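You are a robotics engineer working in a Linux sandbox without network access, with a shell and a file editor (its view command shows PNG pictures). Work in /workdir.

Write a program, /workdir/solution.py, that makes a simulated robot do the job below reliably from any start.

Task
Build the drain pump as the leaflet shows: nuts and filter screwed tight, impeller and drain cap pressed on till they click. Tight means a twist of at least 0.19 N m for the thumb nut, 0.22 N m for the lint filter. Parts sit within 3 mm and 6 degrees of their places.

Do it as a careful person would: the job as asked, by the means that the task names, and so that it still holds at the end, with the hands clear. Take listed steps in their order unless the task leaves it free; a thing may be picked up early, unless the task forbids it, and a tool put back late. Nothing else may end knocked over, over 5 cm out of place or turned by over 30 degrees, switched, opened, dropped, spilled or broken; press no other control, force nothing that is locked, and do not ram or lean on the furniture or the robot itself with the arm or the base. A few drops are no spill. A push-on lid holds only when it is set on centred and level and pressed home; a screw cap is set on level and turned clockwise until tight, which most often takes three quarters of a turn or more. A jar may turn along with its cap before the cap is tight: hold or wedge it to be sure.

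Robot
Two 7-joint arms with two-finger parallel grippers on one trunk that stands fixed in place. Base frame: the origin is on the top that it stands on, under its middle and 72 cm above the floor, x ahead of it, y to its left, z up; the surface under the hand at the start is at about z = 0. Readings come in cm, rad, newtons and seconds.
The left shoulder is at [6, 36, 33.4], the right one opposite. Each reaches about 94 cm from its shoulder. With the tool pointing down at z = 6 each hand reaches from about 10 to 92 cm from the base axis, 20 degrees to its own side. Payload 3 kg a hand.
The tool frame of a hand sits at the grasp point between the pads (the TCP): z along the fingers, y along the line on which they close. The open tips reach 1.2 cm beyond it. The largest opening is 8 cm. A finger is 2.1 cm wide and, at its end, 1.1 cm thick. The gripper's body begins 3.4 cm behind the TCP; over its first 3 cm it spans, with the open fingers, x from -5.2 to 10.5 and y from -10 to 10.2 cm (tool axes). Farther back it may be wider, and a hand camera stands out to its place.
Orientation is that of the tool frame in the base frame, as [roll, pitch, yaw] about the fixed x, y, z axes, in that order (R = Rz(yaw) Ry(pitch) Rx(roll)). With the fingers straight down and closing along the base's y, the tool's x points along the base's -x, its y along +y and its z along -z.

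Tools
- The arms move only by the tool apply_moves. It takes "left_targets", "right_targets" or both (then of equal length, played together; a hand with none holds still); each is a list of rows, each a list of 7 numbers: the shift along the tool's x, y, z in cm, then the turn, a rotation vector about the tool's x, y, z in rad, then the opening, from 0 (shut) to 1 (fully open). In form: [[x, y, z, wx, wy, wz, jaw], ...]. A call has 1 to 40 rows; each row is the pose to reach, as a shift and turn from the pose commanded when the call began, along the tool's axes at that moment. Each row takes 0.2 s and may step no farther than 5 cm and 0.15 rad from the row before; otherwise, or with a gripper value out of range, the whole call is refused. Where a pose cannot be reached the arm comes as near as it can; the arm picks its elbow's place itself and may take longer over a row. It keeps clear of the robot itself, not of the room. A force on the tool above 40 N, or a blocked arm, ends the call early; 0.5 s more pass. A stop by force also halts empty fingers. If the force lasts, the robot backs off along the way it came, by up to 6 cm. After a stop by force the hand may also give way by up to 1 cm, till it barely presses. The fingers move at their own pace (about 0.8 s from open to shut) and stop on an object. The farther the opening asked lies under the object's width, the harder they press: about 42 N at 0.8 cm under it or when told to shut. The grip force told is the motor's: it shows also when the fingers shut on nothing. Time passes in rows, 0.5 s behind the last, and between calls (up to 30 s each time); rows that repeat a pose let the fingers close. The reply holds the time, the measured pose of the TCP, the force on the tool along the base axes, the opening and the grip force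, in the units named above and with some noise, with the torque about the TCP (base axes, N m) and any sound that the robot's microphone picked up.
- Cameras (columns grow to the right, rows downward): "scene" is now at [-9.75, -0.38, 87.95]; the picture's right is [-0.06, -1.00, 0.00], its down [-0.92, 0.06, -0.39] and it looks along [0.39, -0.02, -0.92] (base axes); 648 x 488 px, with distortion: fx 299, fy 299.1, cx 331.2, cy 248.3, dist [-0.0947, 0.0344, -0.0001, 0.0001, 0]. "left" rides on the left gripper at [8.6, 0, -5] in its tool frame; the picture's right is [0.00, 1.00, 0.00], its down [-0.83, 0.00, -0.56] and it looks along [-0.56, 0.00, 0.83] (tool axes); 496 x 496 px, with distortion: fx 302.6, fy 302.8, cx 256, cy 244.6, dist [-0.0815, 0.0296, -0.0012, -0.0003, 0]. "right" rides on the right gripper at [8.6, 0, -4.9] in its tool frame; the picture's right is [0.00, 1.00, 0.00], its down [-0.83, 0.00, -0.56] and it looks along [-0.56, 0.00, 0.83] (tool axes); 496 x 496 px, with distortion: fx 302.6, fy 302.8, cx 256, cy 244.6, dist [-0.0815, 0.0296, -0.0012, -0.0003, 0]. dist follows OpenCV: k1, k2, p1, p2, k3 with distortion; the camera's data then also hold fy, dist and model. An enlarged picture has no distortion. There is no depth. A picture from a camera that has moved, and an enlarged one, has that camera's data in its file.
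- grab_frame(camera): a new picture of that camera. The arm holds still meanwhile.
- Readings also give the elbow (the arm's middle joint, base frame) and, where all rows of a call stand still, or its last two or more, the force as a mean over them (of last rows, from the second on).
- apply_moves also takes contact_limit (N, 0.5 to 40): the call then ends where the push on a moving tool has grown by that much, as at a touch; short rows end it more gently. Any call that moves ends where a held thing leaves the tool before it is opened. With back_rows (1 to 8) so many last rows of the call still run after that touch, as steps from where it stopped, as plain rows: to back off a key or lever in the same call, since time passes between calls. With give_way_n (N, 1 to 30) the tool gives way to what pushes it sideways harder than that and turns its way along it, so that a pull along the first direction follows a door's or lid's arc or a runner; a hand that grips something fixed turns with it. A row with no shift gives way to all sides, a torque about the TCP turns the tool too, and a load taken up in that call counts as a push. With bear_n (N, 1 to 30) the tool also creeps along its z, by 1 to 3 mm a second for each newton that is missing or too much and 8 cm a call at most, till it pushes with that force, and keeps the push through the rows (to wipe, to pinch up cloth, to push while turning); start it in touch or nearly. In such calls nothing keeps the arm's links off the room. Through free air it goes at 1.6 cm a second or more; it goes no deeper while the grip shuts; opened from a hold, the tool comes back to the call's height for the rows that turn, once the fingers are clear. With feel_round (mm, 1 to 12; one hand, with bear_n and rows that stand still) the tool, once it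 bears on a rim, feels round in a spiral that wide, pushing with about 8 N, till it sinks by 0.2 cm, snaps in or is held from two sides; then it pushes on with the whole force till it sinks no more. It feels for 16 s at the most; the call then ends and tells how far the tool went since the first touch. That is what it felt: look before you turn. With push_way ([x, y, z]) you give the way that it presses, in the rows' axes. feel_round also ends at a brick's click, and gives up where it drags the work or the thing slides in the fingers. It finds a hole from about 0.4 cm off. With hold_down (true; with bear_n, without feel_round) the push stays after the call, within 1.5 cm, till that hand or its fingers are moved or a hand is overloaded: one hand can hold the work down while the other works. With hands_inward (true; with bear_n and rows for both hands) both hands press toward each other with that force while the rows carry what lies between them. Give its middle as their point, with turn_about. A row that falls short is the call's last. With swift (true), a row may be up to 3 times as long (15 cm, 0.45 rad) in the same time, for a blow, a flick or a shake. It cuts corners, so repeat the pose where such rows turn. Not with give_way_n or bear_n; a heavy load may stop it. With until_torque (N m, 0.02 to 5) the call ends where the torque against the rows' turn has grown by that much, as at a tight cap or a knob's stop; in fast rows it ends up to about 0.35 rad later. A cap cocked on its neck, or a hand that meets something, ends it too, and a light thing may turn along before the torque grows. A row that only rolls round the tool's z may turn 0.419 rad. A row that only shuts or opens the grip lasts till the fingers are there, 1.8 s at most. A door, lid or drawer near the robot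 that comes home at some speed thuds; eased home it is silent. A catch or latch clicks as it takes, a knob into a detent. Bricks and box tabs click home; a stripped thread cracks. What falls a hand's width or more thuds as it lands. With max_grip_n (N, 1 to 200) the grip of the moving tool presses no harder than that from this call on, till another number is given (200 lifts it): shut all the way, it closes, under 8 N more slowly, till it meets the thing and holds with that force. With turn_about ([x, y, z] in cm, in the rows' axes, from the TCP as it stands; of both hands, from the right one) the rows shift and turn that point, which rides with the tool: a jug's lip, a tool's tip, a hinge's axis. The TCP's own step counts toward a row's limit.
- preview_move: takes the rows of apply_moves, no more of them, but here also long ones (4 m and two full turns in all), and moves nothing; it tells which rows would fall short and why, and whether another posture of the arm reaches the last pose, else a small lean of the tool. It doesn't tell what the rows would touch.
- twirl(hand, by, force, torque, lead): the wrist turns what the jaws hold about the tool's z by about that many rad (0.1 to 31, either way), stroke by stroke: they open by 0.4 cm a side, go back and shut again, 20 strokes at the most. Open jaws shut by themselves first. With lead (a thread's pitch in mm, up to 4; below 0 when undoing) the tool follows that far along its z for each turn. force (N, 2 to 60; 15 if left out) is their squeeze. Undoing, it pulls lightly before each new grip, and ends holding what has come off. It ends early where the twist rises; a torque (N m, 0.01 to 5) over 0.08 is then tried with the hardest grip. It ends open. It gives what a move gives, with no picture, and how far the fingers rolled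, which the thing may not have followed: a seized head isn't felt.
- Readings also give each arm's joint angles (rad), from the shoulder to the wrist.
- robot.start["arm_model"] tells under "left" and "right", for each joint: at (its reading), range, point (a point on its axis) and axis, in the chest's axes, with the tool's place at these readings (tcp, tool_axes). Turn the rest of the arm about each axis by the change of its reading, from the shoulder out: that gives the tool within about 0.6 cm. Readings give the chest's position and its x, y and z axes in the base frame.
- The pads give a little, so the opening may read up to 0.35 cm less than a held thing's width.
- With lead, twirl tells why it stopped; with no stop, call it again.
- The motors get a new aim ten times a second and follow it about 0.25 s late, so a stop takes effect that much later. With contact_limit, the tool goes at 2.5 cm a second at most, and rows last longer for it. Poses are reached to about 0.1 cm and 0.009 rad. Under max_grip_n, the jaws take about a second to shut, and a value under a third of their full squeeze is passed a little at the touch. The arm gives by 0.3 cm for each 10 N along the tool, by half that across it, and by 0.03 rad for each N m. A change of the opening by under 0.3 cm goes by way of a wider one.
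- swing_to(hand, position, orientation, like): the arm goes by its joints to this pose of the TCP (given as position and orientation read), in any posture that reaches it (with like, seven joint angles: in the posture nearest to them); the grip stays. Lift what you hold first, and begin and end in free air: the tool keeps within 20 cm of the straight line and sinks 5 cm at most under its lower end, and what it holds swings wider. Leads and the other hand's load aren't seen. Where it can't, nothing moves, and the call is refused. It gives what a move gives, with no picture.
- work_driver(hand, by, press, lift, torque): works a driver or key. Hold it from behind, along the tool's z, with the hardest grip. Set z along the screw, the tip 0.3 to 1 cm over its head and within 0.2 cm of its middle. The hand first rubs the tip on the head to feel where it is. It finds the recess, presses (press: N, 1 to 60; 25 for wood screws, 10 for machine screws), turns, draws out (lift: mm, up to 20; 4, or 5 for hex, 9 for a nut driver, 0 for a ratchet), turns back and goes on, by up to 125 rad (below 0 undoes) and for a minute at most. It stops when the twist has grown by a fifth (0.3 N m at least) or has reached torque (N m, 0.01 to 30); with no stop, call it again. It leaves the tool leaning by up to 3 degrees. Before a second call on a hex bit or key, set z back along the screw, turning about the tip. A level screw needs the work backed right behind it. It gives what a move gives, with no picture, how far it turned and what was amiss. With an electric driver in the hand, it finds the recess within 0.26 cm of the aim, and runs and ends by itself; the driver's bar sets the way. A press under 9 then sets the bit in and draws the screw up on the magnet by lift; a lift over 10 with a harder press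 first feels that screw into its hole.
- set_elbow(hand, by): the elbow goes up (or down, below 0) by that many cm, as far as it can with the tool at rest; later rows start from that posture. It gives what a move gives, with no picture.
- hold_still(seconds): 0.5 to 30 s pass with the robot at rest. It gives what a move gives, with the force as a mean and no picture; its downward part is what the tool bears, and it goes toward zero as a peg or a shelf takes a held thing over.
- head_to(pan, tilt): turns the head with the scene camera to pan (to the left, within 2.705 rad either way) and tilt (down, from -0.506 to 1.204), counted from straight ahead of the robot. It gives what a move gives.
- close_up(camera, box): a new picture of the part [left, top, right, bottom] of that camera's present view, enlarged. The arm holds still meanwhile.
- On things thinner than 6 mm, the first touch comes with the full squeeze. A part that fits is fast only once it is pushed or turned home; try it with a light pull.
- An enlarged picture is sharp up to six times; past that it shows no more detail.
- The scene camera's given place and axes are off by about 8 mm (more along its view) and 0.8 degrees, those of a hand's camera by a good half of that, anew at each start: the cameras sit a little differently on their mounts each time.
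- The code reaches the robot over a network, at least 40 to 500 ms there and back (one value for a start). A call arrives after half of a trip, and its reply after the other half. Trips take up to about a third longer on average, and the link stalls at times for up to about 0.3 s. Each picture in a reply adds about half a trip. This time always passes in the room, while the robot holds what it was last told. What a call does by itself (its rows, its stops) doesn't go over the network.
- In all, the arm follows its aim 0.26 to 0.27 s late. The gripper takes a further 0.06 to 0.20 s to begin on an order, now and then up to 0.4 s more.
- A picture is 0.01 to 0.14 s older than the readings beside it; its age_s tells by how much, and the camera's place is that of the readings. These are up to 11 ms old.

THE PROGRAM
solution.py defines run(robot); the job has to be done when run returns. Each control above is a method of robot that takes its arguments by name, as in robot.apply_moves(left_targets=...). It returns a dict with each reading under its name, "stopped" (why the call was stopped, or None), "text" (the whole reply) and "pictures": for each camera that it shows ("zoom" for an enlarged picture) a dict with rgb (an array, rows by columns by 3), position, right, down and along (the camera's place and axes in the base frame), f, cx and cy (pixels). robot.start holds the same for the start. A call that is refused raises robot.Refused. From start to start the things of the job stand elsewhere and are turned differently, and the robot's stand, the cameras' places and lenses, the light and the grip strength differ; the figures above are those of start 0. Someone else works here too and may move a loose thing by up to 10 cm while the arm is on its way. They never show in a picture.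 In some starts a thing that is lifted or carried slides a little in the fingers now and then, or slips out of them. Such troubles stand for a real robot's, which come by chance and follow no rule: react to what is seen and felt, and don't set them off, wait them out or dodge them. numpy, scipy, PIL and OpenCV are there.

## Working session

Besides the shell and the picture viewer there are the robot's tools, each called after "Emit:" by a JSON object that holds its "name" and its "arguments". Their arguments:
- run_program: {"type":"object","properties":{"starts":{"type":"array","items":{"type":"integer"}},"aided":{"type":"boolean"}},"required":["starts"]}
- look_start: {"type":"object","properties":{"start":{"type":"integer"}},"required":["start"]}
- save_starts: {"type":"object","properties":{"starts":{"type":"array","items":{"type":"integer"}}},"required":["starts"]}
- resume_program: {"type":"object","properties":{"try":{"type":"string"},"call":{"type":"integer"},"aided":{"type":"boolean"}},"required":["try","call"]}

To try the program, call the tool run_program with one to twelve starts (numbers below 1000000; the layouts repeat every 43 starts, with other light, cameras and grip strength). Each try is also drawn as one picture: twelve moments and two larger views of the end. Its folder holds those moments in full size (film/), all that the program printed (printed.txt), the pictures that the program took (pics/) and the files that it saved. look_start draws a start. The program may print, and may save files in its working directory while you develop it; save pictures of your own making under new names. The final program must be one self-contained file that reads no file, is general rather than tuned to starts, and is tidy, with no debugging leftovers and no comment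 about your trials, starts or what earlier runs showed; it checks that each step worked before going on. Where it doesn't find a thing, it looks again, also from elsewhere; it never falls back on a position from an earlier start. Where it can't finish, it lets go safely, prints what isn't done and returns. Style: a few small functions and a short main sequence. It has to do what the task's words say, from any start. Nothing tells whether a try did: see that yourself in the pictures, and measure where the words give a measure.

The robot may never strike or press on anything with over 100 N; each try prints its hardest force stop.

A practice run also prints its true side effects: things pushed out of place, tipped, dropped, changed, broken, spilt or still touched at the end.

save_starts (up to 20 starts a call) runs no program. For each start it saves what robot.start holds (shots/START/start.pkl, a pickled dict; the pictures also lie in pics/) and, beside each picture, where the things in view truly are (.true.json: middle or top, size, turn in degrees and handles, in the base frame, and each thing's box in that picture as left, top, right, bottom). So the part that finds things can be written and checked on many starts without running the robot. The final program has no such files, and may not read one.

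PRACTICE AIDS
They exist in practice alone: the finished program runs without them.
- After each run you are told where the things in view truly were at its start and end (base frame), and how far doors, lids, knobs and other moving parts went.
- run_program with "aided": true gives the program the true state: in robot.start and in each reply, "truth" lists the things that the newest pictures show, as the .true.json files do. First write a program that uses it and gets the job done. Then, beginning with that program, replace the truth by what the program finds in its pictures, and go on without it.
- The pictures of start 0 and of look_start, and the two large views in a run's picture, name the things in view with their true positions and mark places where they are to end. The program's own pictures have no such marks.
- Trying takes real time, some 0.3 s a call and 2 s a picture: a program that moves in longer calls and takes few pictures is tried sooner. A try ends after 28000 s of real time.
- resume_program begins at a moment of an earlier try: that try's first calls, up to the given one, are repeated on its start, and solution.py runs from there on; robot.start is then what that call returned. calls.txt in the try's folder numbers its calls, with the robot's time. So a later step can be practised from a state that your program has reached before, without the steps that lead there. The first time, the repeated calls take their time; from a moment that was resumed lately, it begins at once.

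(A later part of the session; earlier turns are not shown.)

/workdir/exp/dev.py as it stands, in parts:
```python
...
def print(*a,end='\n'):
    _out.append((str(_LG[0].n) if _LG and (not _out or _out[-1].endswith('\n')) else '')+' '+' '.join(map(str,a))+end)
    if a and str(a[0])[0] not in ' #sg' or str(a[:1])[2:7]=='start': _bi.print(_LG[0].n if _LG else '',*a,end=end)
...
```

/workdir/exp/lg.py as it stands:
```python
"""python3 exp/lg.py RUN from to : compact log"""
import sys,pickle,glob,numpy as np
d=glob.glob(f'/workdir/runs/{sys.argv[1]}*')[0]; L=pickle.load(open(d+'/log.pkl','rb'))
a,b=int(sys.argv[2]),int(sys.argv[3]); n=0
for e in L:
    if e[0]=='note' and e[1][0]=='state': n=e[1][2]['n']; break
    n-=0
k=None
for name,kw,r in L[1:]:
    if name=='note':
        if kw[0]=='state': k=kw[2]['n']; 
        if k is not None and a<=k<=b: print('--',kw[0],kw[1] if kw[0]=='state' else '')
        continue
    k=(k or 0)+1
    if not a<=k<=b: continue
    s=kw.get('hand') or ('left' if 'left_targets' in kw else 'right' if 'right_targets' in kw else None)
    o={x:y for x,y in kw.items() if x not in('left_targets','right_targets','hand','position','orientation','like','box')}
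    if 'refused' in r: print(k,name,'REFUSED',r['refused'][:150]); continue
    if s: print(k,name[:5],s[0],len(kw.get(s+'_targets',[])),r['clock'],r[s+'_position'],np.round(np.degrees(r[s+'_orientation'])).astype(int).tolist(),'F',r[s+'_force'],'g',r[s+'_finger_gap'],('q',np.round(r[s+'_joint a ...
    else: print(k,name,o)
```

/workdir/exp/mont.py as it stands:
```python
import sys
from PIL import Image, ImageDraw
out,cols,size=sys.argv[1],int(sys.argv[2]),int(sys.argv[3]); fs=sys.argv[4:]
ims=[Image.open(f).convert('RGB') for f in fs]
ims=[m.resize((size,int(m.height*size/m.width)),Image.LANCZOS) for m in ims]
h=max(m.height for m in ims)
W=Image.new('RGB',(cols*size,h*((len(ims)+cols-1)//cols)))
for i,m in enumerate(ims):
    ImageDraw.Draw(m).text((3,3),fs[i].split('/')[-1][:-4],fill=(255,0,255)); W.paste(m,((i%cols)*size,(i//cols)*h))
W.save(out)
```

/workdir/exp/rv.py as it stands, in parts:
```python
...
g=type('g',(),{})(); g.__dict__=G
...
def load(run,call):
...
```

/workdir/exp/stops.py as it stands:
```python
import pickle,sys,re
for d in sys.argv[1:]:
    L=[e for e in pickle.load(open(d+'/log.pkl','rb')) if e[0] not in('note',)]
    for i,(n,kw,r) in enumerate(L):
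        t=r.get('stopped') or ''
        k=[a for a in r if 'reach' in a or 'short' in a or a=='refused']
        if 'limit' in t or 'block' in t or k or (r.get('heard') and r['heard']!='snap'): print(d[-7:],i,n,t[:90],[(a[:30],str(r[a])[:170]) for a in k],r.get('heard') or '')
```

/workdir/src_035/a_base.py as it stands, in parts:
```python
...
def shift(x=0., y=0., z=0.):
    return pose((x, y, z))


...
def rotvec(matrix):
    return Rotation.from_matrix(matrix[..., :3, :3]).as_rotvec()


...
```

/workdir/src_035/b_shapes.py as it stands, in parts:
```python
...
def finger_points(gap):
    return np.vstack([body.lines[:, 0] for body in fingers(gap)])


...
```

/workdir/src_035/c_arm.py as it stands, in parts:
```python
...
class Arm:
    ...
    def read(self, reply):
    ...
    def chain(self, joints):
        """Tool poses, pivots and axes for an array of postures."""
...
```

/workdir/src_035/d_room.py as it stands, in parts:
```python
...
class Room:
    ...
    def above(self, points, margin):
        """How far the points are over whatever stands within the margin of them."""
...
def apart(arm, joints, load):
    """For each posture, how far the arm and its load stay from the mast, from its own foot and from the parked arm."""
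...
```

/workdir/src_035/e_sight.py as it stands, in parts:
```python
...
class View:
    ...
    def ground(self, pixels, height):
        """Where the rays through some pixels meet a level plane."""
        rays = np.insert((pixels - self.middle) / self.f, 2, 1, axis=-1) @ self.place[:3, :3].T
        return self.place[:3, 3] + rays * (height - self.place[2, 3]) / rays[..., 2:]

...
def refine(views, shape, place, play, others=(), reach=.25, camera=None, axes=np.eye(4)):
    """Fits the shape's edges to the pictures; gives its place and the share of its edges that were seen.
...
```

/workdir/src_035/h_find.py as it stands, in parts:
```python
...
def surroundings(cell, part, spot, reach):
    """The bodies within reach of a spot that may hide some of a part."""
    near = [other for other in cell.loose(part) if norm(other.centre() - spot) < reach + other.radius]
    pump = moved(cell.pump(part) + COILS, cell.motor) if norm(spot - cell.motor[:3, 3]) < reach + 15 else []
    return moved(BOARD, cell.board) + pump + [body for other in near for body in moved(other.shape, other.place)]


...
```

```bash
cd /workdir && python3 exp/lg.py 036_start28 336 392 | cut -c1-200; cat exp/pic.py
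```

```text
336 apply l 2 635.7 [-26.0, 68.03, 23.99] [-180, 1, -45] F [0.2, -0.8, 0.1] g 3.67   
337 swing l 0 638.7 [12.16, 81.78, 24.09] [-180, 1, -82] F [0.1, 0.7, -0.8] g 3.67   
338 swing l 0 641.2 [46.96, 59.05, 24.13] [-180, 1, -120] F [-0.6, 0.1, 0.3] g 3.67   
339 swing l 0 644.3 [49.96, 16.92, 24.02] [-180, 0, -157] F [-0.8, -0.5, -0.6] g 3.67   
340 swing l 0 646.6 [17.4, -11.49, 23.99] [180, 0, 165] F [0.6, 0.0, 0.6] g 3.67   
341 apply l 3 647.9 [17.52, -11.33, 20.0] [-180, 0, 165] F [-1.0, 0.3, 0.8] g 3.67   
342 close_up {'camera': 'left'}
343 apply l 1 679.3 [17.52, -11.32, 20.01] [-180, 0, 165] F [0.2, 0.6, 0.2] g 6.98   
344 swing l 0 680.8 [16.4, -11.34, 14.96] [180, 9, 179] F [0.0, 0.7, 0.1] g 6.98   
345 apply l 3 682.1 [16.43, -11.28, 11.86] [-180, 9, 178] F [0.8, 0.3, -0.4] g 6.98   
346 close_up {'camera': 'left'}
347 apply l 1 684.5 [16.73, -11.33, 9.53] [-180, 9, 179] F [0.6, -0.5, -0.3] g 6.98  {'contact_limit': 8} 
348 apply l 5 686.0 [16.82, -11.38, 9.19] [-180, 9, 178] F [-0.1, 0.2, 1.5] g 7.02  {'contact_limit': 5}  as was asked; the commanded pose now lies on the row's line, as far along as the tool got
349 apply l 1 687.1 [16.82, -11.37, 9.19] [-180, 9, 178] F [-0.4, -0.7, 1.2] g 7.78   
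350 apply l 4 688.5 [16.78, -11.33, 14.2] [-180, 9, 178] F [-0.1, -0.2, 0.5] g 7.78   
351 swing l 0 692.7 [30.45, 3.02, 32.49] [-180, -20, 90] F [-0.3, 0.5, 0.0] g 7.78   
352 apply l 2 693.8 [30.47, 3.13, 32.47] [-180, -20, 90] F [0.1, 0.1, -0.2] g 7.78   
353 close_up {'camera': 'left'}
354 swing l 0 700.0 [17.71, -11.42, 19.66] [180, 0, -15] F [0.8, 0.9, -0.1] g 7.78   
355 apply l 2 701.1 [17.68, -11.31, 19.68] [180, 0, -15] F [-0.3, -0.6, -0.1] g 7.78   
356 close_up {'camera': 'left'}
357 apply l 2 732.3 [17.65, -11.32, 14.94] [180, 0, -15] F [0.4, 0.0, -0.3] g 7.78   
358 apply l 2 733.4 [17.84, -11.28, 12.12] [-180, -1, -15] F [-0.8, 0.7, -0.3] g 7.78   
359 close_up {'camera': 'left'}
360 apply l 2 736.5 [17.74, -11.54, 9.31] [180, -1, -15] F [0.3, -2.2, 2.4] g 7.79  {'contact_limit': 8}  as was asked; the commanded pose now lies on the row's line, as far along as the tool got
361 apply l 1 737.5 [17.73, -11.46, 9.33] [180, -1, -15] F [-1.5, -1.9, 2.9] g 7.82   
362 apply l 4 739.0 [17.81, -11.46, 14.2] [180, -1, -15] F [0.4, -0.3, -0.6] g 7.82   
363 swing l 0 742.6 [30.58, 3.13, 32.53] [180, -20, 90] F [0.3, -0.4, -0.4] g 7.82   
364 apply l 2 743.7 [30.44, 3.0, 32.36] [180, -20, 90] F [0.4, -0.3, 0.4] g 7.82   
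365 close_up {'camera': 'left'}
366 swing l 0 749.9 [17.72, -11.42, 19.74] [180, 0, 150] F [-0.3, 0.4, -0.2] g 7.82   
367 apply l 2 750.9 [17.75, -11.4, 19.59] [180, 0, 150] F [-0.5, 0.1, 0.9] g 7.82   
368 close_up {'camera': 'left'}
369 apply l 1 782.1 [17.73, -11.41, 19.6] [-180, 0, 150] F [-1.4, 0.2, 0.1] g 6.97   
370 swing l 0 785.8 [16.35, -8.87, 17.97] [180, -19, -2] F [-0.1, 0.2, -0.7] g 6.97   
371 apply l 4 787.2 [15.78, -11.15, 11.72] [-180, -19, -1] F [0.9, -0.5, 0.5] g 6.97   
372 close_up {'camera': 'left'}
373 apply l 1 789.7 [16.38, -11.3, 9.67] [-180, -19, -1] F [0.2, 0.4, 0.4] g 6.97  {'contact_limit': 8} 
374 apply l 6 791.1 [16.62, -11.31, 9.25] [-180, -19, -1] F [0.4, -0.3, 1.1] g 6.97  {'contact_limit': 5}  as was asked; the commanded pose now lies on the row's line, as far along as the tool got
375 apply l 1 792.1 [16.62, -11.31, 9.26] [-180, -19, -1] F [0.1, -0.4, -0.7] g 7.79   
376 apply l 4 793.7 [16.58, -11.24, 14.24] [-180, -19, -1] F [0.8, -0.1, 0.2] g 7.79   
377 swing l 0 796.2 [30.52, 3.07, 32.51] [180, -20, 90] F [-1.0, 0.2, 0.3] g 7.79   
378 apply l 2 797.3 [30.52, 3.05, 32.44] [-180, -20, 90] F [0.8, -0.5, -0.3] g 7.79   
379 close_up {'camera': 'left'}
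380 swing l 0 802.4 [17.63, -11.36, 19.63] [180, 0, 180] F [0.7, -0.8, -1.2] g 7.79   
381 apply l 2 803.5 [17.65, -11.28, 19.66] [-180, 0, 180] F [-0.3, 0.2, 0.8] g 7.79   
382 close_up {'camera': 'left'}
383 swing l 0 835.2 [17.75, -11.4, 14.96] [-180, -1, 150] F [0.4, 0.3, -0.4] g 7.79   
384 apply l 2 836.2 [17.69, -11.26, 12.15] [180, 0, 150] F [-1.0, -0.3, -0.6] g 7.79   
385 close_up {'camera': 'left'}
386 apply l 2 839.6 [17.79, -11.3, 7.43] [180, 0, 150] F [0.7, -0.5, 0.2] g 7.79  {'contact_limit': 8} 
387 apply l 5 841.2 [17.77, -11.33, 6.55] [-180, -1, 150] F [-0.5, -0.2, 0.1] g 7.79  {'contact_limit': 5} 
388 apply l 1 843.0 [17.8, -11.3, 6.66] [179, -1, 150] F [0.2, 1.0, 3.0] g 5.79   
389 apply l 2 844.1 [17.7, -11.34, 9.06] [-180, -1, 150] F [-0.1, -0.1, -1.9] g 5.7   
390 apply l 1 846.5 [17.73, -11.33, 12.09] [-180, -1, 150] F [0.0, 0.0, -1.6] g 5.7   
391 apply l 5 848.6 [28.63, -6.01, 11.95] [-180, -12, -180] F [-0.1, 0.1, -0.4] g 0.01   ow 5 (left hand): the held thing left the tool; the commanded pose is now the measured one
392 apply l 1 850.2 [28.62, -6.01, 11.94] [-180, -12, -180] F [0.7, -1.0, 0.2] g 0.79   
"""python3 exp/pic.py RUN out cols size call... : montage of the pictures taken at or just before the calls"""
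import sys,pickle,glob,subprocess
d=glob.glob(f'/workdir/runs/{sys.argv[1]}*')[0]; L=[e for e in pickle.load(open(d+'/log.pkl','rb'))[1:] if e[0]!='note']
files=sorted(glob.glob(d+'/pics/*.png'),key=lambda f:int(f.split('/')[-1].split('_')[0])); files=[f for f in files if not f.split('/')[-1].startswith('000')]
calls=[i+1 for i,e in enumerate(L) if e[2].get('pictures')]
assert len(files)==len(calls),(len(files),len(calls))
sel=[files[max(k for k,c in enumerate(calls) if c<=int(a))] for a in sys.argv[5:]]; print([f.split('/')[-1] for f in sel])
subprocess.run(['python3','/workdir/exp/mont.py',*sys.argv[2:5],*sel])
```

```bash
cd /workdir && python3 exp/pic.py 036_start28 /tmp/m.png 3 460 342 346 356 359 372 385; python3 exp/pic.py 036_start29 /tmp/m2.png 4 360 492 499 514 543 582 585 598 608
```

```text
['384_zoom.png', '389_zoom.png', '399_zoom.png', '403_zoom.png', '417_zoom.png', '431_zoom.png']
['544_zoom.png', '551_zoom.png', '567_zoom.png', '597_zoom.png', '637_zoom.png', '640_zoom.png', '654_zoom.png', '664_zoom.png']
```

View /tmp/m.png

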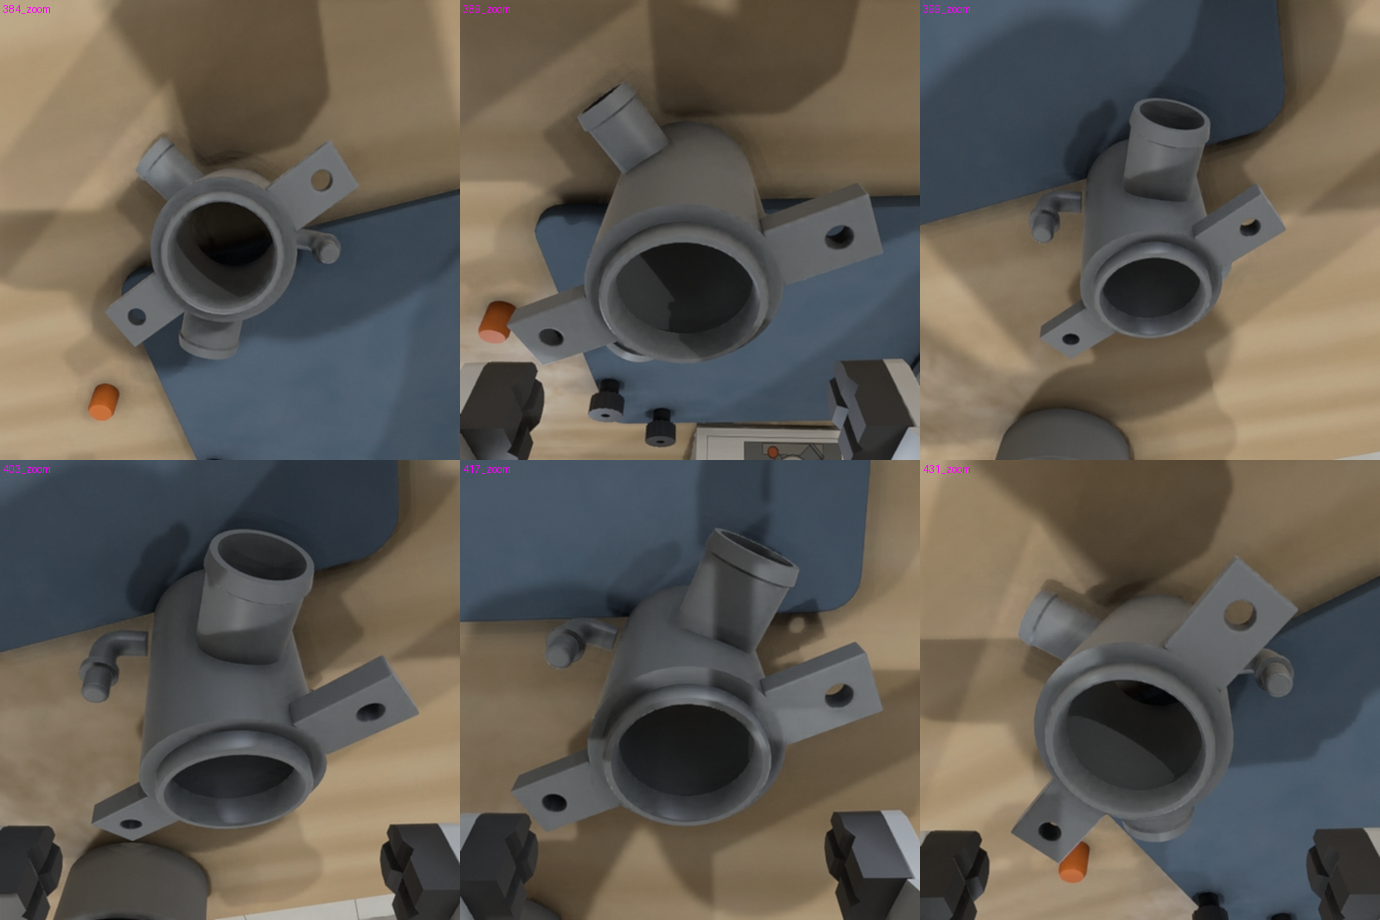

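View /tmp/m2.png

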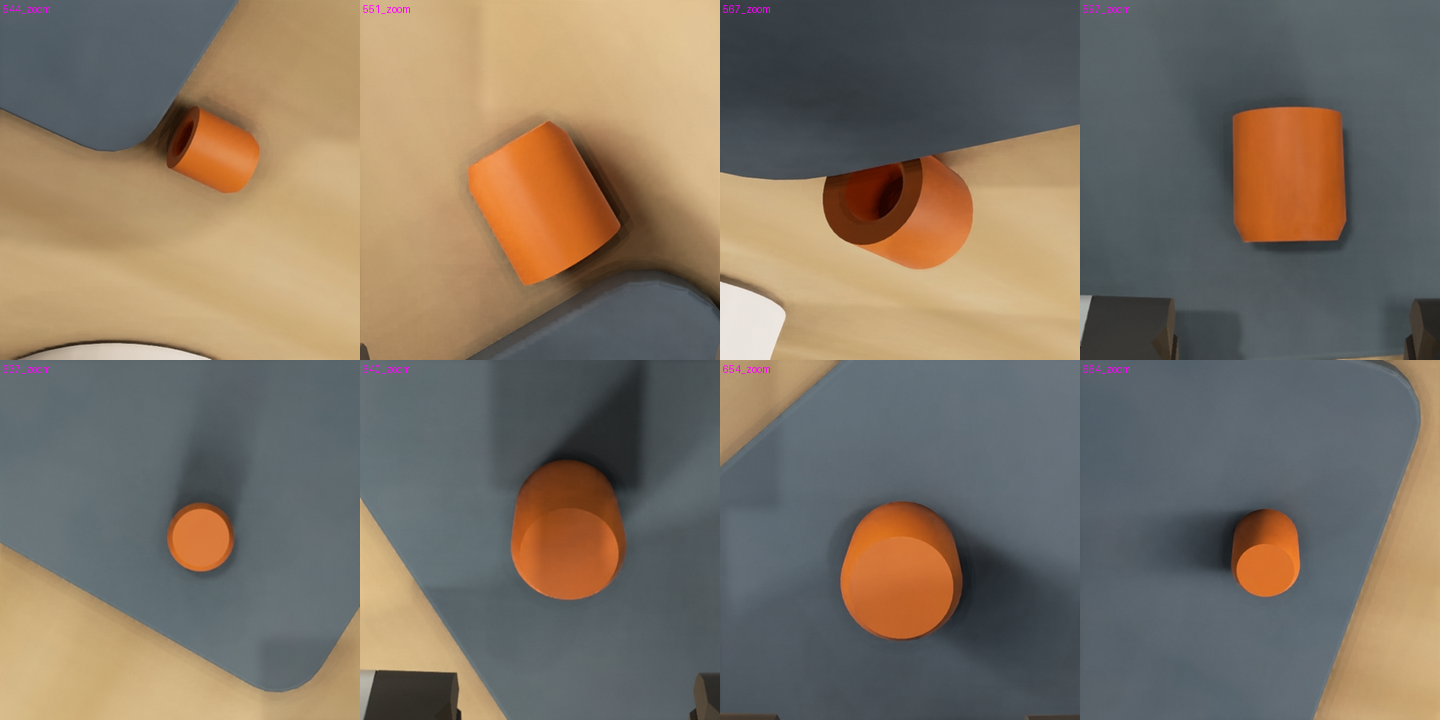

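```bash
cd /workdir && export OMP_NUM_THREADS=1 && cat > /tmp/a.py <<'E'
exec(open('/workdir/exp/rv.py').read())
for s in range(28,36):
    cell,view=load('036_start%d'%s,100)
    print(s,'board',cell.board[:3,3],np.degrees(g.rotvec(cell.board)),'motor',cell.motor[:3,3],np.degrees(g.rotvec(cell.motor)),'leaflet',cell.leaflet[:3,3],np.degrees(g.rotvec(cell.leaflet)),[ (np.round(c.error[:3,3],2).tolist(),np.round(np.degrees(g.rotvec(c.error)),2).tolist()) for c in cell.cameras.values()])
cell,view=load('036_start29',582); part=cell.parts[-1]
print(-cell.ground().above(np.array([[39.8,-25.9,0],[30,0,0],[22,25,0]]),0))
for cs in (582,585),(585,582),(598,585,582),(608,611),(627,630):
    vs=[view(c) for c in cs]
    for z in (.86,.93,1.,1.07):
        P,s=g.refine(vs,part.shape,g.shift(39.83,-25.86,z),[.5,.5,.01,0,0,0],g.surroundings(cell,part,np.array([39.8,-25.9,1]),6),.3); print(cs,z,P[:3,3],'%.2f'%s,end=' | ')
    P,s=g.refine(vs,part.shape,g.shift(39.83,-25.86,1),[.5,.5,.3,0,0,0],g.surroundings(cell,part,np.array([39.8,-25.9,1]),6),.3); print('free',P[:3,3],'%.2f'%s)
E
python3 /tmp/a.py; python3 exp/lg.py 036_start29 543 586 | cut -c1-200
```

```text
28 board [30.56 12.17  1.03] [0.03 0.08 0.02] motor [30.46 11.98  1.03] [ 0.03  0.08 -0.23] leaflet [59.99  8.47 -0.01] [ 0.03  0.08 -4.48] [([0.14, -0.07, 0.13], [-0.15, 0.23, 0.24]), ([-0.12, -0.98, 0.4], [0.14, -0.43, 0.16])]
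29 board [30.5   2.43  0.96] [ 0.2   0.02 -0.21] motor [30.52  2.17  0.97] [ 0.2   0.02 -0.09] leaflet [61.26  3.36 -0.05] [0.2  0.01 2.27] [([0.13, -0.48, 0.06], [-0.55, -0.25, 0.24]), ([-0.3, 0.07, -0.01], [0.23, -0.54, 0.2])]
30 board [30.59  2.31  0.98] [-0.02 -0.1   0.13] motor [30.62  2.09  0.99] [-0.02 -0.1   0.19] leaflet [59.6  -6.06  0.04] [-0.02 -0.1  -0.97] [([0.1, 0.06, -0.76], [-0.07, -0.05, 0.23]), ([-0.02, 0.23, -0.26], [-0.23, -0.2, -0.01])]
31 board [30.44  2.    1.02] [-0.01 -0.08  0.41] motor [30.53  2.04  1.02] [-0.01 -0.08 -0.29] leaflet [60.22  1.69  0.06] [-0.01 -0.08 -3.21] [([0.12, 0.69, -0.71], [0.18, -0.28, 0.0]), ([-0.22, 0.58, 0.03], [-0.73, 0.37, 0.31])]
32 board [25.43 -2.77  0.99] [ 0.02 -0.05 -0.44] motor [25.49 -3.01  0.99] [ 0.02 -0.05 -0.35] leaflet [55.97 -2.98  0.01] [ 0.02 -0.05  0.24] [([0.18, 0.22, -0.0], [0.19, -0.24, 0.1]), ([0.1, -0.14, -0.16], [0.65, 0.06, 0.09])]
33 board [30.68 12.09  1.07] [ 0.01 -0.05 -0.16] motor [30.49 11.93  1.07] [ 0.01 -0.05 -0.26] leaflet [59.85 14.86  0.09] [ 0.01 -0.05  0.31] [([0.34, 0.56, -0.37], [0.72, 0.07, 0.13]), ([0.21, -0.17, 0.62], [-0.18, -0.16, 0.01])]
34 board [30.39  2.2   1.05] [-0.02 -0.03  0.3 ] motor [30.43  2.08  1.05] [-0.02 -0.03  0.37] leaflet [60.35  3.37  0.06] [-0.02 -0.03 -2.57] [([-0.23, 0.11, 0.5], [0.43, -0.19, -0.33]), ([0.09, -0.14, -0.2], [0.28, 0.21, -0.09])]
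35 board [30.42 11.93  1.07] [-0.09  0.05  0.08] motor [30.45 11.82  1.07] [-0.09  0.05  0.08] leaflet [61.42  6.19  0.05] [-0.09  0.05 -1.2 ] [([-0.15, 0.47, -0.73], [-0.18, 0.24, 0.01]), ([-0.31, 0.05, 0.15], [-0.5, 0.31, 0.04])]
[0.85 1.98 1.04]
(582, 585) 0.86 [ 39.83 -25.86   0.86] 0.57 | (582, 585) 0.93 [ 39.81 -25.85   0.93] 0.65 | (582, 585) 1.0 [ 39.81 -25.85   1.  ] 0.70 | (582, 585) 1.07 [ 39.8  -25.84   1.07] 0.72 | free [ 39.8  -25.84   1.05] 0.72
(585, 582) 0.86 [ 39.83 -25.86   0.86] 0.57 | (585, 582) 0.93 [ 39.81 -25.85   0.93] 0.65 | (585, 582) 1.0 [ 39.81 -25.85   1.  ] 0.70 | (585, 582) 1.07 [ 39.8  -25.84   1.07] 0.72 | free [ 39.8  -25.84   1.05] 0.72
(598, 585, 582) 0.86 [ 39.81 -25.84   0.86] 0.45 | (598, 585, 582) 0.93 [ 39.81 -25.84   0.93] 0.51 | (598, 585, 582) 1.0 [ 39.81 -25.84   1.  ] 0.55 | (598, 585, 582) 1.07 [ 39.8  -25.84   1.07] 0.58 | free [ 39.8  -25.83   1.09] 0.58
(608, 611) 0.86 [ 39.83 -25.74   0.86] 0.50 | (608, 611) 0.93 [ 39.84 -25.73   0.93] 0.58 | (608, 611) 1.0 [ 39.84 -25.72   1.  ] 0.64 | (608, 611) 1.07 [ 39.85 -25.71   1.07] 0.68 | free [ 39.85 -25.71   1.07] 0.68
(627, 630) 0.86 [ 39.87 -25.67   0.86] 0.45 | (627, 630) 0.93 [ 39.86 -25.69   0.93] 0.55 | (627, 630) 1.0 [ 39.86 -25.71   1.  ] 0.63 | (627, 630) 1.07 [ 39.87 -25.73   1.07] 0.66 | free [ 39.87 -25.73   1.08] 0.66
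543 close_up {'camera': 'right'}
544 apply r 1 1352.3 [35.85, -27.11, 3.14] [180, -48, 87] F [0.4, -0.9, -0.5] g 2.98  {'contact_limit': 8} 
545 apply r 5 1354.0 [35.96, -26.45, 2.58] [-180, -48, 85] F [0.4, -0.7, 2.4] g 2.99  {'contact_limit': 5} 
546 apply r 2 1355.2 [35.84, -26.45, 2.58] [-180, -48, 86] F [0.9, 0.3, -0.7] g 2.98   
547 apply r 2 1356.3 [35.96, -26.45, 2.6] [-180, -48, 86] F [0.9, -0.8, 0.4] g 2.98   
548 apply r 1 1357.5 [35.94, -26.44, 2.64] [180, -48, 86] F [0.1, 1.0, -0.1] g 1.68   
549 apply r 2 1358.6 [35.95, -26.43, 5.17] [180, -48, 86] F [0.1, -0.4, 0.4] g 1.68   
550 apply r 2 1365.6 [35.95, -26.39, 8.93] [180, -48, 86] F [0.0, 0.5, -1.0] g 1.68   
551 swing_to REFUSED it found no way there; nothing moved
552 swing_to REFUSED it found no way there; nothing moved
553 swing_to REFUSED it found no way there; nothing moved
554 swing_to REFUSED it found no way there; nothing moved
555 swing_to REFUSED it found no way there; nothing moved
556 swing_to REFUSED it found no way there; nothing moved
557 swing_to REFUSED it found no way there; nothing moved
558 swing_to REFUSED it found no way there; nothing moved
559 swing_to REFUSED it found no way there; nothing moved
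560 swing_to REFUSED it found no way there; nothing moved
561 swing_to REFUSED it found no way there; nothing moved
562 swing_to REFUSED it found no way there; nothing moved
563 apply r 4 1372.5 [38.95, -26.33, 13.99] [180, -48, 86] F [-0.7, -0.7, 0.0] g 1.68   
564 swing_to REFUSED it found no way there; nothing moved
565 swing_to REFUSED it found no way there; nothing moved
566 apply r 2 1394.8 [38.83, -26.33, 18.02] [180, -48, 86] F [-1.2, 0.2, -0.2] g 1.68   
567 swing r 0 1397.3 [36.11, -11.07, 38.11] [180, 0, 125] F [0.0, 0.1, -0.4] g 1.68   
568 swing r 0 1399.7 [28.83, -15.36, 8.97] [-151, -5, 124] F [-0.2, -0.1, 0.3] g 1.68   
569 swing r 0 1402.3 [39.78, -25.59, 17.96] [-180, 28, 120] F [-0.5, -0.7, 0.0] g 1.68   
570 apply r 6 1404.3 [39.79, -25.44, 5.77] [180, 28, 120] F [-0.1, 0.3, -0.3] g 1.68   
571 apply r 9 1407.0 [39.7, -25.58, 2.82] [-180, 28, 120] F [0.0, 0.5, 1.8] g 1.68  {'contact_limit': 3}  as was asked; the commanded pose now lies on the row's line, as far along as the tool got
572 apply r 1 1408.1 [39.7, -25.59, 2.81] [-180, 28, 120] F [-0.1, 0.0, 0.3] g 2.71   
573 apply r 3 1409.5 [39.61, -25.63, 6.75] [-180, 28, 120] F [-0.3, -0.3, 0.6] g 2.71   
574 apply r 1 1418.9 [39.62, -25.63, 6.74] [-180, 28, 120] F [-0.3, 0.6, 0.0] g 3.5   
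575 apply r 4 1420.4 [39.62, -25.62, 11.84] [-180, 28, 120] F [0.4, 0.4, -0.4] g 3.5   
576 swing r 0 1429.9 [30.9, -17.56, 5.99] [-158, -15, 111] F [-0.9, -0.1, -0.2] g 3.5   
577 swing r 0 1432.2 [38.65, -12.3, 27.97] [180, -40, 120] F [0.5, -0.2, 0.8] g 3.5   
578 apply r 2 1433.3 [38.75, -12.3, 27.8] [-180, -40, 120] F [0.7, 0.5, -0.9] g 3.5   
579 close_up {'camera': 'right'}
580 swing r 0 1437.8 [42.5, -30.53, 16.36] [-180, -20, 120] F [-1.1, 0.1, 0.5] g 3.5   
581 apply r 2 1439.0 [42.53, -30.4, 16.38] [-180, -20, 120] F [0.2, -0.1, 0.0] g 3.5   
582 close_up {'camera': 'right'}
583 swing r 0 1447.3 [41.1, -26.59, 9.02] [180, -19, 150] F [-0.4, 0.4, 0.2] g 3.5   
584 apply r 2 1448.4 [41.21, -26.58, 6.26] [-180, -20, 150] F [0.5, -0.1, 0.4] g 2.99   
585 close_up {'camera': 'right'}
586 apply r 1 1451.1 [41.17, -26.6, 8.94] [-180, -19, 150] F [-0.4, -0.6, -0.6] g 2.99   
```

```bash
cd /workdir && export OMP_NUM_THREADS=1 && cat > /tmp/a.py <<'E'
exec(open('/workdir/exp/rv.py').read())
cell,view=load('036_start29',582)
print(cell.arms[1].limits.T)
for i in [*range(539,544),*range(549,554),*range(563,582)]:
    n,kw,r=view.log[i-1]
    print(i,n,np.array(r.get('right_joint angles',[])),'like',np.array(kw.get('like',[])),np.array(kw.get('position',[])),r.get('refused','')[:200])
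E
python3 /tmp/a.py; python3 exp/stops.py runs/036_* | cut -c1-200 | head -40
```

```text
[[-2.86 -1.73 -2.86  0.1  -2.86 -0.58 -3.65]
 [ 2.86  1.73  2.86  3.04  2.86  3.12  2.08]]
539 close_up [] like [] [] 
540 apply_moves [-0.57 -0.03  0.33  2.72  0.75  0.99  0.47] like [] [] 
541 swing_to [-0.19  0.05  0.09  2.86  1.34  0.87  0.3 ] like [-0.21  0.05  0.11  2.86  1.34  0.86  0.31] [ 35.76 -29.09   9.  ] 
542 apply_moves [-0.19  0.23  0.1   2.8   1.44  0.83  0.17] like [] [] 
543 close_up [] like [] [] 
549 apply_moves [-0.15  0.22  0.14  2.8   1.52  0.81  0.17] like [] [] 
550 apply_moves [-0.14  0.05  0.14  2.86  1.44  0.84  0.31] like [] [] 
551 swing_to [] like [ 0.07  0.05  0.13  2.79  1.19  0.51 -2.49] [ 40.   -26.52   9.  ] it found no way there; nothing moved
552 swing_to [] like [-0.01  0.19  0.18  2.71  1.04  0.53 -2.64] [ 40.13 -26.5    5.8 ] it found no way there; nothing moved
553 swing_to [] like [-0.03  0.21  0.19  2.67  0.79  0.6  -2.67] [ 40.26 -26.45   5.8 ] it found no way there; nothing moved
563 apply_moves [-0.15 -0.1   0.14  2.83  1.29  0.9   0.52] like [] [] 
564 swing_to [] like [ 0.08  0.17  0.14  2.74  1.33  0.47 -2.63] [ 40.   -26.52   5.8 ] it found no way there; nothing moved
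565 swing_to [] like [-0.01  0.19  0.18  2.71  1.04  0.53 -2.64] [ 40.13 -26.5    5.8 ] it found no way there; nothing moved
566 apply_moves [-0.15 -0.25  0.13  2.86  1.2   0.96  0.66] like [] [] 
567 swing_to [ 0.66 -0.52  0.03  2.46  0.02  1.2   1.63] like [ 0.69 -0.52  0.    2.46  0.    1.2   1.65] [ 36.1  -11.08  38.09] 
568 swing_to [ 1.51  0.14 -0.8   2.67  0.29  0.9   1.41] like [ 1.57  0.16 -0.85  2.66  0.31  0.91  1.39] [ 28.85 -15.34   8.96] 
569 swing_to [ 2.47  0.85 -1.72  2.86  0.63  0.63  1.14] like [ 2.48  0.84 -1.74  2.86  0.6   0.62  1.16] [ 39.74 -25.55  18.  ] 
570 apply_moves [ 1.89  0.7  -1.03  2.8   0.8   0.19  1.17] like [] [] 
571 apply_moves [ 1.72  0.73 -0.85  2.76  0.85  0.12  1.15] like [] [] 
572 apply_moves [ 1.72  0.73 -0.85  2.76  0.85  0.12  1.15] like [] [] 
573 apply_moves [ 1.96  0.7  -1.1   2.81  0.78  0.24  1.18] like [] [] 
574 apply_moves [ 1.96  0.7  -1.1   2.81  0.78  0.24  1.18] like [] [] 
575 apply_moves [ 2.24  0.73 -1.42  2.86  0.7   0.41  1.18] like [] [] 
576 swing_to [ 1.3   0.21 -0.71  2.72  0.7   0.75  1.09] like [ 1.35  0.22 -0.76  2.72  0.73  0.76  1.08] [ 30.86 -17.51   5.97] 
577 swing_to [ 0.45 -0.29 -0.08  2.58  0.76  1.11  0.98] like [ 0.46 -0.29 -0.09  2.58  0.76  1.11  0.98] [ 38.69 -12.27  27.9 ] 
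578 apply_moves [ 0.45 -0.28 -0.08  2.57  0.76  1.11  0.98] like [] [] 
579 close_up [] like [] [] 
580 swing_to [ 0.09 -0.13 -0.04  2.69  0.43  0.79  0.75] like [ 0.09 -0.13 -0.04  2.7   0.44  0.79  0.75] [ 42.52 -30.47  16.34] 
581 apply_moves [ 0.09 -0.13 -0.04  2.7   0.44  0.79  0.76] like [] [] 
start28 294 apply_moves stopped in row 9 (right hand): the force on the tool passed its limit at 40 N (the reading [] 
start29 522 swing_to  [('refused', 'it found no way there; nothing moved')] 
start29 551 swing_to  [('refused', 'it found no way there; nothing moved')] 
start29 552 swing_to  [('refused', 'it found no way there; nothing moved')] 
start29 553 swing_to  [('refused', 'it found no way there; nothing moved')] 
start29 554 swing_to  [('refused', 'it found no way there; nothing moved')] 
start29 555 swing_to  [('refused', 'it found no way there; nothing moved')] 
start29 556 swing_to  [('refused', 'it found no way there; nothing moved')] 
start29 557 swing_to  [('refused', 'it found no way there; nothing moved')] 
start29 558 swing_to  [('refused', 'it found no way there; nothing moved')] 
start29 559 swing_to  [('refused', 'it found no way there; nothing moved')] 
start29 560 swing_to  [('refused', 'it found no way there; nothing moved')] 
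start29 561 swing_to  [('refused', 'it found no way there; nothing moved')] 
start29 562 swing_to  [('refused', 'it found no way there; nothing moved')] 
start29 564 swing_to  [('refused', 'it found no way there; nothing moved')] 
start29 565 swing_to  [('refused', 'it found no way there; nothing moved')] 
start30 479 swing_to  [('refused', 'it found no way there; nothing moved')] 
start32 255 apply_moves  [] thud
start32 339 swing_to  [('refused', 'it found no way there; nothing moved')] 
start35 647 swing_to  [('refused', 'it found no way there; nothing moved')] 
start35 648 swing_to  [('refused', 'it found no way there; nothing moved')] 
start35 649 swing_to  [('refused', 'it found no way there; nothing moved')] 
```

```bash
cd /workdir && export OMP_NUM_THREADS=1 && cat > /tmp/a.py <<'E'
exec(open('/workdir/exp/rv.py').read())
ok=[]
for d in sorted(glob.glob('/workdir/runs/03[236]_start*')):
    run=d.split('/')[-1]
    try: cell,view=load(run,300)
    except Exception as e: continue
    last=None
    for i,(n,kw,r) in enumerate(view.log):
        if n=='swing_to':
            arm=cell.arms[kw['hand']=='right']; q0=np.array(last[arm.side+'_joint angles']); q1=np.array(kw['like'])
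            way=np.linspace(q0,q1,20); T=arm.chain(way)[0]; p=T[:,:3,3]
            sink=min(p[0,2],p[-1,2])-p[:,2].min(); ap=g.apart(arm,way,g.finger_points(3))
            if 'refused' in r: print(run,i+1,arm.side[0],q0,q1,p[0],p[-1],'sink %.1f apart %.1f %.1f'%(sink,ap.min(),ap[-1]))
            else: ok.append((*q0,*q1,sink,ap.min(),abs(np.array(r[arm.side+'_joint angles'])-q1).max()))
        if 'clock' in r: last=r
ok=np.array(ok); print(len(ok)); print(ok.min(0)); print(ok.max(0)); print(ok[ok[:,14]>2][:,14].round(1))
E
python3 /tmp/a.py | cut -c1-220
```

```text
032_start105 645 r [-0.09  0.15  0.13  2.71  1.22  0.88  0.36] [ 0.46  0.16  0.15  2.62  0.81  0.62 -2.47] [ 39.28 -24.29   8.99] [ 36.01 -10.01   9.  ] sink 0.4 apart 11.8 13.6
032_start105 646 r [-0.09  0.15  0.13  2.71  1.22  0.88  0.36] [ 0.46  0.18  0.14  2.56  0.63  0.71 -2.56] [ 39.28 -24.29   8.99] [ 36.01 -10.01   9.  ] sink 0.3 apart 11.8 14.6
032_start105 647 r [-0.09  0.15  0.13  2.71  1.22  0.88  0.36] [ 0.5   0.21  0.11  2.51  0.47  0.79 -2.67] [ 39.28 -24.29   8.99] [ 36.01 -10.     9.  ] sink 0.2 apart 11.8 15.4
032_start95 525 l [0.98 0.9  0.24 1.2  0.56 1.07 1.36] [ 1.49  0.65 -0.32  1.64 -0.62  0.92 -1.25] [ 28.98 -37.88  17.95] [ 37.95 -26.01  18.  ] sink 4.7 apart 3.2 4.0
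032_start95 526 l [0.98 0.9  0.24 1.2  0.56 1.07 1.36] [ 1.43  0.83 -0.25  1.46 -0.54  1.09 -1.06] [ 28.98 -37.88  17.95] [ 37.96 -26.02  12.  ] sink 2.1 apart 2.7 3.7
033_start141 91 r [ 1.17  0.53  0.16  1.83  0.24  0.67 -1.24] [ 0.92  0.94  0.51  1.52 -0.13  0.85 -1.74] [20.92 29.6  15.96] [18.17 32.45  5.75] sink 0.0 apart -1.6 -1.6
033_start141 115 r [ 1.26  0.53  0.05  1.82  0.32  0.68 -1.29] [ 0.92  0.94  0.51  1.52 -0.13  0.85 -1.74] [21.25 29.68 15.9 ] [18.21 32.45  5.74] sink 0.0 apart -1.6 -1.5
033_start141 138 r [ 1.21  0.54  0.12  1.82  0.26  0.68 -1.25] [ 0.9   0.88  0.51  1.67 -0.11  0.6  -1.29] [21.07 29.74 15.88] [18.06 32.48  5.76] sink 0.0 apart -1.7 -1.7
033_start141 161 r [ 1.25  0.53  0.07  1.82  0.31  0.68 -1.29] [ 0.92  0.94  0.51  1.52 -0.13  0.85 -1.74] [21.33 29.7  15.99] [18.17 32.43  5.77] sink 0.0 apart -1.6 -1.6
036_start29 522 l [ 0.85  0.73  0.5   1.92  0.23  0.26 -1.13] [ 0.98  1.12  0.37  0.93 -0.49  1.62 -3.38] [ 21.74 -30.52   9.01] [ 36.   -26.07   9.  ] sink 1.7 apart 1.0 4.4
036_start29 551 r [-0.14  0.05  0.14  2.86  1.44  0.84  0.31] [ 0.07  0.05  0.13  2.79  1.19  0.51 -2.49] [ 35.99 -26.42   8.96] [ 40.   -26.52   9.  ] sink 0.4 apart 8.4 10.3
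036_start29 552 r [-0.14  0.05  0.14  2.86  1.44  0.84  0.31] [-0.01  0.19  0.18  2.71  1.04  0.53 -2.64] [ 35.99 -26.42   8.96] [ 40.13 -26.5    5.8 ] sink 0.0 apart 8.4 11.8
036_start29 553 r [-0.14  0.05  0.14  2.86  1.44  0.84  0.31] [-0.03  0.21  0.19  2.67  0.79  0.6  -2.67] [ 35.99 -26.42   8.96] [ 40.26 -26.45   5.8 ] sink 0.0 apart 8.4 12.6
036_start29 554 r [-0.14  0.05  0.14  2.86  1.44  0.84  0.31] [-0.    0.23  0.16  2.62  0.58  0.68 -2.73] [ 35.99 -26.42   8.96] [ 40.36 -26.36   5.8 ] sink 0.0 apart 8.4 13.5
036_start29 555 r [-0.14  0.05  0.14  2.86  1.44  0.84  0.31] [ 0.05  0.25  0.12  2.58  0.41  0.74 -2.81] [ 35.99 -26.42   8.96] [ 40.45 -26.26   5.8 ] sink 0.0 apart 8.4 14.4
036_start29 556 r [-0.14  0.05  0.14  2.86  1.44  0.84  0.31] [ 0.12  0.27  0.08  2.54  0.27  0.8  -2.91] [ 35.99 -26.42   8.96] [ 40.5  -26.13   5.8 ] sink 0.0 apart 8.4 15.0
036_start29 557 r [-0.14  0.05  0.14  2.86  1.44  0.84  0.31] [ 0.2   0.28  0.04  2.51  0.14  0.83 -3.02] [ 35.99 -26.42   8.96] [ 40.52 -26.     5.8 ] sink 0.0 apart 8.4 15.4
036_start29 558 r [-0.14  0.05  0.14  2.86  1.44  0.84  0.31] [ 0.28  0.29  0.    2.5   0.01  0.84 -3.13] [ 35.99 -26.42   8.96] [ 40.5  -25.87   5.8 ] sink 0.0 apart 8.4 15.5
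036_start29 559 r [-0.14  0.05  0.14  2.86  1.44  0.84  0.31] [ 0.36  0.28 -0.03  2.51 -0.11  0.83 -3.24] [ 35.99 -26.42   8.96] [ 40.45 -25.74   5.8 ] sink 0.0 apart 8.4 15.4
036_start29 560 r [-0.14  0.05  0.14  2.86  1.44  0.84  0.31] [ 0.44  0.27 -0.07  2.53 -0.24  0.8  -3.35] [ 35.99 -26.42   8.96] [ 40.36 -25.64   5.8 ] sink 0.0 apart 8.4 14.5
036_start29 561 r [-0.14  0.05  0.14  2.86  1.44  0.84  0.31] [-0.08  0.29  0.44  2.55 -0.59  0.82 -3.31] [ 35.99 -26.42   8.96] [ 40.26 -25.55   5.8 ] sink 0.0 apart 8.4 12.8
036_start29 562 r [-0.14  0.05  0.14  2.86  1.44  0.84  0.31] [-0.04  0.26  0.42  2.59 -0.74  0.78 -3.41] [ 35.99 -26.42   8.96] [ 40.13 -25.5    5.8 ] sink 0.1 apart 8.4 11.5
036_start29 564 r [-0.15 -0.1   0.14  2.83  1.29  0.9   0.52] [ 0.08  0.17  0.14  2.74  1.33  0.47 -2.63] [ 39.   -26.28  14.07] [ 40.   -26.52   5.8 ] sink 0.0 apart 9.2 11.2
036_start29 565 r [-0.15 -0.1   0.14  2.83  1.29  0.9   0.52] [-0.01  0.19  0.18  2.71  1.04  0.53 -2.64] [ 39.   -26.28  14.07] [ 40.13 -26.5    5.8 ] sink 0.0 apart 9.2 11.8
036_start30 479 r [-0.6   0.06  0.23  2.85  0.88  0.96  0.26] [ 0.4   0.09  0.09  2.7   0.61  0.71 -2.66] [ 31.99 -35.82   8.97] [ 34.26 -16.15   9.  ] sink 0.4 apart 6.0 12.0
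036_start32 339 l [ 1.13  0.4   0.06  1.85  0.09  0.92 -1.1 ] [ 1.17  0.92  0.09  1.13  0.21  1.13 -1.74] [ 28.8  -23.17  21.13] [ 27.63 -37.35  15.69] sink 0.0 apart 1.2 1.2
036_start35 647 r [-0.16  0.03  0.18  2.88  1.42  0.84  0.3 ] [ 0.6   0.17  0.14  2.58  0.73  0.68 -2.53] [ 34.79 -25.69   9.02] [32.22 -6.13  9.  ] sink 0.2 apart 7.8 14.2
036_start35 648 r [-0.16  0.03  0.18  2.88  1.42  0.84  0.3 ] [ 0.61  0.15  0.14  2.64  0.93  0.59 -2.45] [ 34.79 -25.69   9.02] [32.18 -6.18  9.  ] sink 0.4 apart 7.8 13.2
036_start35 649 r [-0.16  0.03  0.18  2.88  1.42  0.84  0.3 ] [ 0.61  0.21  0.12  2.53  0.56  0.77 -2.62] [ 34.79 -25.69   9.02] [32.25 -6.07  8.89] sink 0.0 apart 7.8 15.2
3760
[-2.3  -0.65 -1.83  0.79 -1.87 -0.2  -3.64 -2.36 -0.65 -1.74  0.71 -2.19 -0.56 -3.59  0.   -2.24  0.  ]
[ 2.67  1.2   2.13  2.97  1.42  1.73  2.08  2.69  1.26  1.42  2.95  1.5   1.86  1.97  3.3  19.05  4.88]
[2.1 2.  3.2 3.1 3.3 3.1 2.8 3.  2.2 2.5 2.4 2.8 2.1]
```

```bash
cd /workdir && python3 exp/lg.py 036_start28 280 300 | cut -c1-170; awk '$1>=205 && $1<=328' runs/036_start28/out.txt | cut -c1-150; echo; awk '$1>=305 && $1<=375' runs/036_start30/out.txt | cut -c1-150; grep noted runs/036_start30/out.txt
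```

```text
280 close_up {'camera': 'right'}
281 apply r 1 539.3 [33.29, 33.6, 4.03] [-180, 9, -30] F [-0.5, 0.3, 0.0] g 7.01  {'contact_limit': 8} 
282 apply r 5 540.9 [33.29, 33.58, 3.0] [-180, 9, -30] F [0.0, -0.3, -0.3] g 7.01  {'contact_limit': 5} 
283 apply r 2 542.0 [33.19, 33.58, 2.99] [-180, 9, -30] F [-0.4, -0.2, 0.3] g 7.01   
284 apply r 1 543.5 [33.19, 33.57, 2.97] [-180, 9, -30] F [-0.2, -0.1, 0.7] g 5.68   
285 apply r 2 544.5 [33.19, 33.55, 5.49] [-180, 9, -30] F [0.9, 0.0, -0.4] g 5.68   
-- state red seal held
286 apply r 6 547.0 [33.21, 33.62, 21.01] [180, 9, -30] F [0.1, 0.1, 0.7] g 5.68   
287 swing r 0 548.6 [32.37, 24.69, 21.94] [-180, 8, -53] F [-0.5, 0.3, 0.2] g 5.68   
288 swing r 0 550.3 [30.42, 12.21, 21.0] [180, 9, -78] F [0.0, 0.5, 0.1] g 5.68   
289 apply r 2 551.4 [30.38, 12.26, 19.03] [-180, 9, -79] F [0.9, -0.8, 0.2] g 5.68   
290 close_up {'camera': 'right'}
291 apply r 4 554.6 [30.4, 12.22, 23.99] [180, 9, -79] F [0.6, 0.0, -0.4] g 5.68   
292 swing r 0 564.8 [35.69, -5.76, 17.99] [180, 10, -30] F [-0.4, 0.0, 0.2] g 5.68   
293 apply r 6 566.6 [35.7, -5.68, 5.51] [-180, 10, -30] F [0.2, -0.8, -0.5] g 5.68   
294 apply r 9 569.1 [35.84, -5.83, 2.35] [180, 10, -30] F [-0.1, 0.5, 0.3] g 5.68  {'contact_limit': 3} at 40 N (the readings are from after the stop); the commanded pose
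295 apply r 1 571.1 [35.84, -5.83, 2.35] [180, 10, -30] F [-0.5, -0.3, 0.2] g 6.65   
296 apply r 3 572.3 [35.84, -5.82, 6.35] [180, 10, -30] F [0.4, 1.1, 0.5] g 6.65   
297 apply r 1 573.8 [35.9, -5.83, 9.03] [-180, 10, -30] F [0.1, 0.4, 0.3] g 6.65   
298 swing r 0 576.2 [30.48, 12.05, 34.04] [180, 0, 75] F [0.1, 0.2, -0.8] g 6.65   
299 apply r 2 577.3 [30.49, 11.97, 34.01] [180, 0, 75] F [0.2, -0.5, 0.7] g 6.65   
300 close_up {'camera': 'right'}
208    far 0.78 [20.25  0.46  1.99] 0
211    near 0.78 0.79 [20.25  0.47  1.99] 0 right final -159
216    gap 2.23 2.2 False
217 # 217 impeller held t 436.1
221    held? 0.51 0.82
221    held 0.82 [-0.33  0.01  0.48] [-0.68  0.32  0.68]
221 Trying again: the impeller has slid between the fingers
225    set up [35.96 -6.03  1.95] 1 -0.15
231    refind 0.63 [30.41 11.99  1.03] -0.17
234    far 0.80 [35.89 -6.06  1.96] 0
238    near 0.81 0.78 [35.89 -6.06  1.97] 0 right final 15
241    gap 2.23 2.2 False
242 # 242 impeller held t 481.1
246    held 0.76 [-0.01 -0.02 -0.05] [0.09 0.43 0.42]
247    motor 0.55 [0.03 0.02 0.  ] -0.14  guide 0.52 [-0.01 -0.01  2.2 ] 
249    held 0.75 [-0.02 -0.02 -0.05] [-0.04 -0.35  0.9 ]
250    motor 0.55 [0.03 0.01 0.  ] -0.17  guide 0.50 [0.01 0.   2.2 ] 
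255    down 0.72 [ 0.06 -0.03  8.82] t0.3
255 # 255 impeller in t 497.6
259    motor 0.55 [ 0.01  0.03 -0.  ] -0.07  sits 0.70 [ 0.02 -0.06  8.25] t0.4
266    press 6 12.25 [0.3, -1.4, 8.5] snap 
271    motor 0.63 [ 0.04 -0.03 -0.  ] -0.19  sits 0.83 [0.05 0.   8.15] t0.5
271    RESULT impeller True 0.05
271 # 271 red seal t 520.4
276    far 0.81 [33.42 33.47  2.04] 0
280    near 0.84 0.86 [33.43 33.48  2.04] 0 right final -30
284    gap 5.68 5.8 False
285 # 285 red seal held t 544.5
290    held? 0.35 0.41
290    held 0.35 [ 0.08  0.05 -0.1 ] [-0.96  0.82 -0.  ]
290 Trying again: the red seal has slid between the fingers
294    set up [36.1  -6.05  1.5 ] 1 -0.13
300    refind 0.64 [30.45 11.99  1.03] -0.16
303    far 0.85 [36.03 -6.04  1.21] 0
306    near 0.86 0.88 [36.04 -6.05  1.21] 0 right final 60
309    gap 5.66 5.8 False
310 # 310 red seal held t 596.3
314    held 0.91 [-0.02 -0.03 -0.07] [ 0.56 -0.09  0.  ]
315    motor 0.50 [-0.01 -0.02  0.  ] -0.15  
317    held 0.89 [ 0.   -0.01 -0.01] [ 0.61 -0.12  0.  ]
318    motor 0.49 [-0.02  0.    0.  ] -0.14  
325    down 2.81 [-0.01  0.    9.02] t0.5
325 # 325 red seal in t 614.4

309    down 1.16 [ 0.04  4.5  15.26] t0.2
310    felt 0.60 [ 0.    4.61 14.71] t0.2 it sank and bears again, or is held from two sides
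310 # 310 left nut in t 544.1
311    twirl 17.91 12.008 5 3.79 None 
312    twirl 17.67 12.008 5 3.8 None 
313    twirl 17.54 12.008 5 3.8 None 
314    twirl 17.49 3.84 3 3.75 None the twist at the wrist rose to the torque asked for
318    motor 0.56 [-0.02  0.08 -0.  ] -0.07  sits 0.77 [ 0.02  4.57 14.11] t0.3
318    RESULT left nut True 0.01
318 # 318 right nut t 721.9
321    far 0.81 [23.72  2.27  2.6 ] 112
321 Trying again: there is no room for the fingers at the right nut
326    refind 0.66 [30.55  2.1   0.99] 0.07
329    far 0.61 [26.23  3.39  2.51] 116
333    far 0.71 [22.92  5.71  2.17] 0
346    near 0.60 0.29 [22.92  5.71  2.17] 0 right cross -60
346 Trying again: the right nut is not where it was just seen
352    refind 0.66 [30.46  2.02  0.99] 0.10
355    far 0.64 [22.82  5.61  2.17] 0
359    far 0.60 [22.81  5.59  2.17] 0
363    near 0.65 0.73 [22.81  5.57  2.17] 0 right cross -60
366    gap 2.38 2.45 False
371    set up [ 33.95 -16.03   2.17] 0 -0.12
45    noted bearing 0.79 [15.52 18.82  0.8 ] 0
45    noted shaft seal 0.74 [18.78 26.01  0.45] 0
45    noted impeller 0.73 [24.74 31.88  1.92] 0
45    noted red seal 0.88 [33.69 23.85  1.99] 0
45    noted housing 0.69 [ 32.03 -17.17   5.06] 0
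45    noted left nut 0.63 [17.06 -8.89  1.2 ] 0
45    noted green seal 0.75 [41.16 27.39  1.99] 0
45    noted drain cap 0.76 [ 23.19 -26.85   1.98] 0
45    noted rotor 0.83 [48.6  30.82  3.49] 0
45    noted right nut 0.59 [23.25  5.82  2.35] 19
45    noted filter 0.65 [ 32.11 -35.05   2.7 ] 74
```

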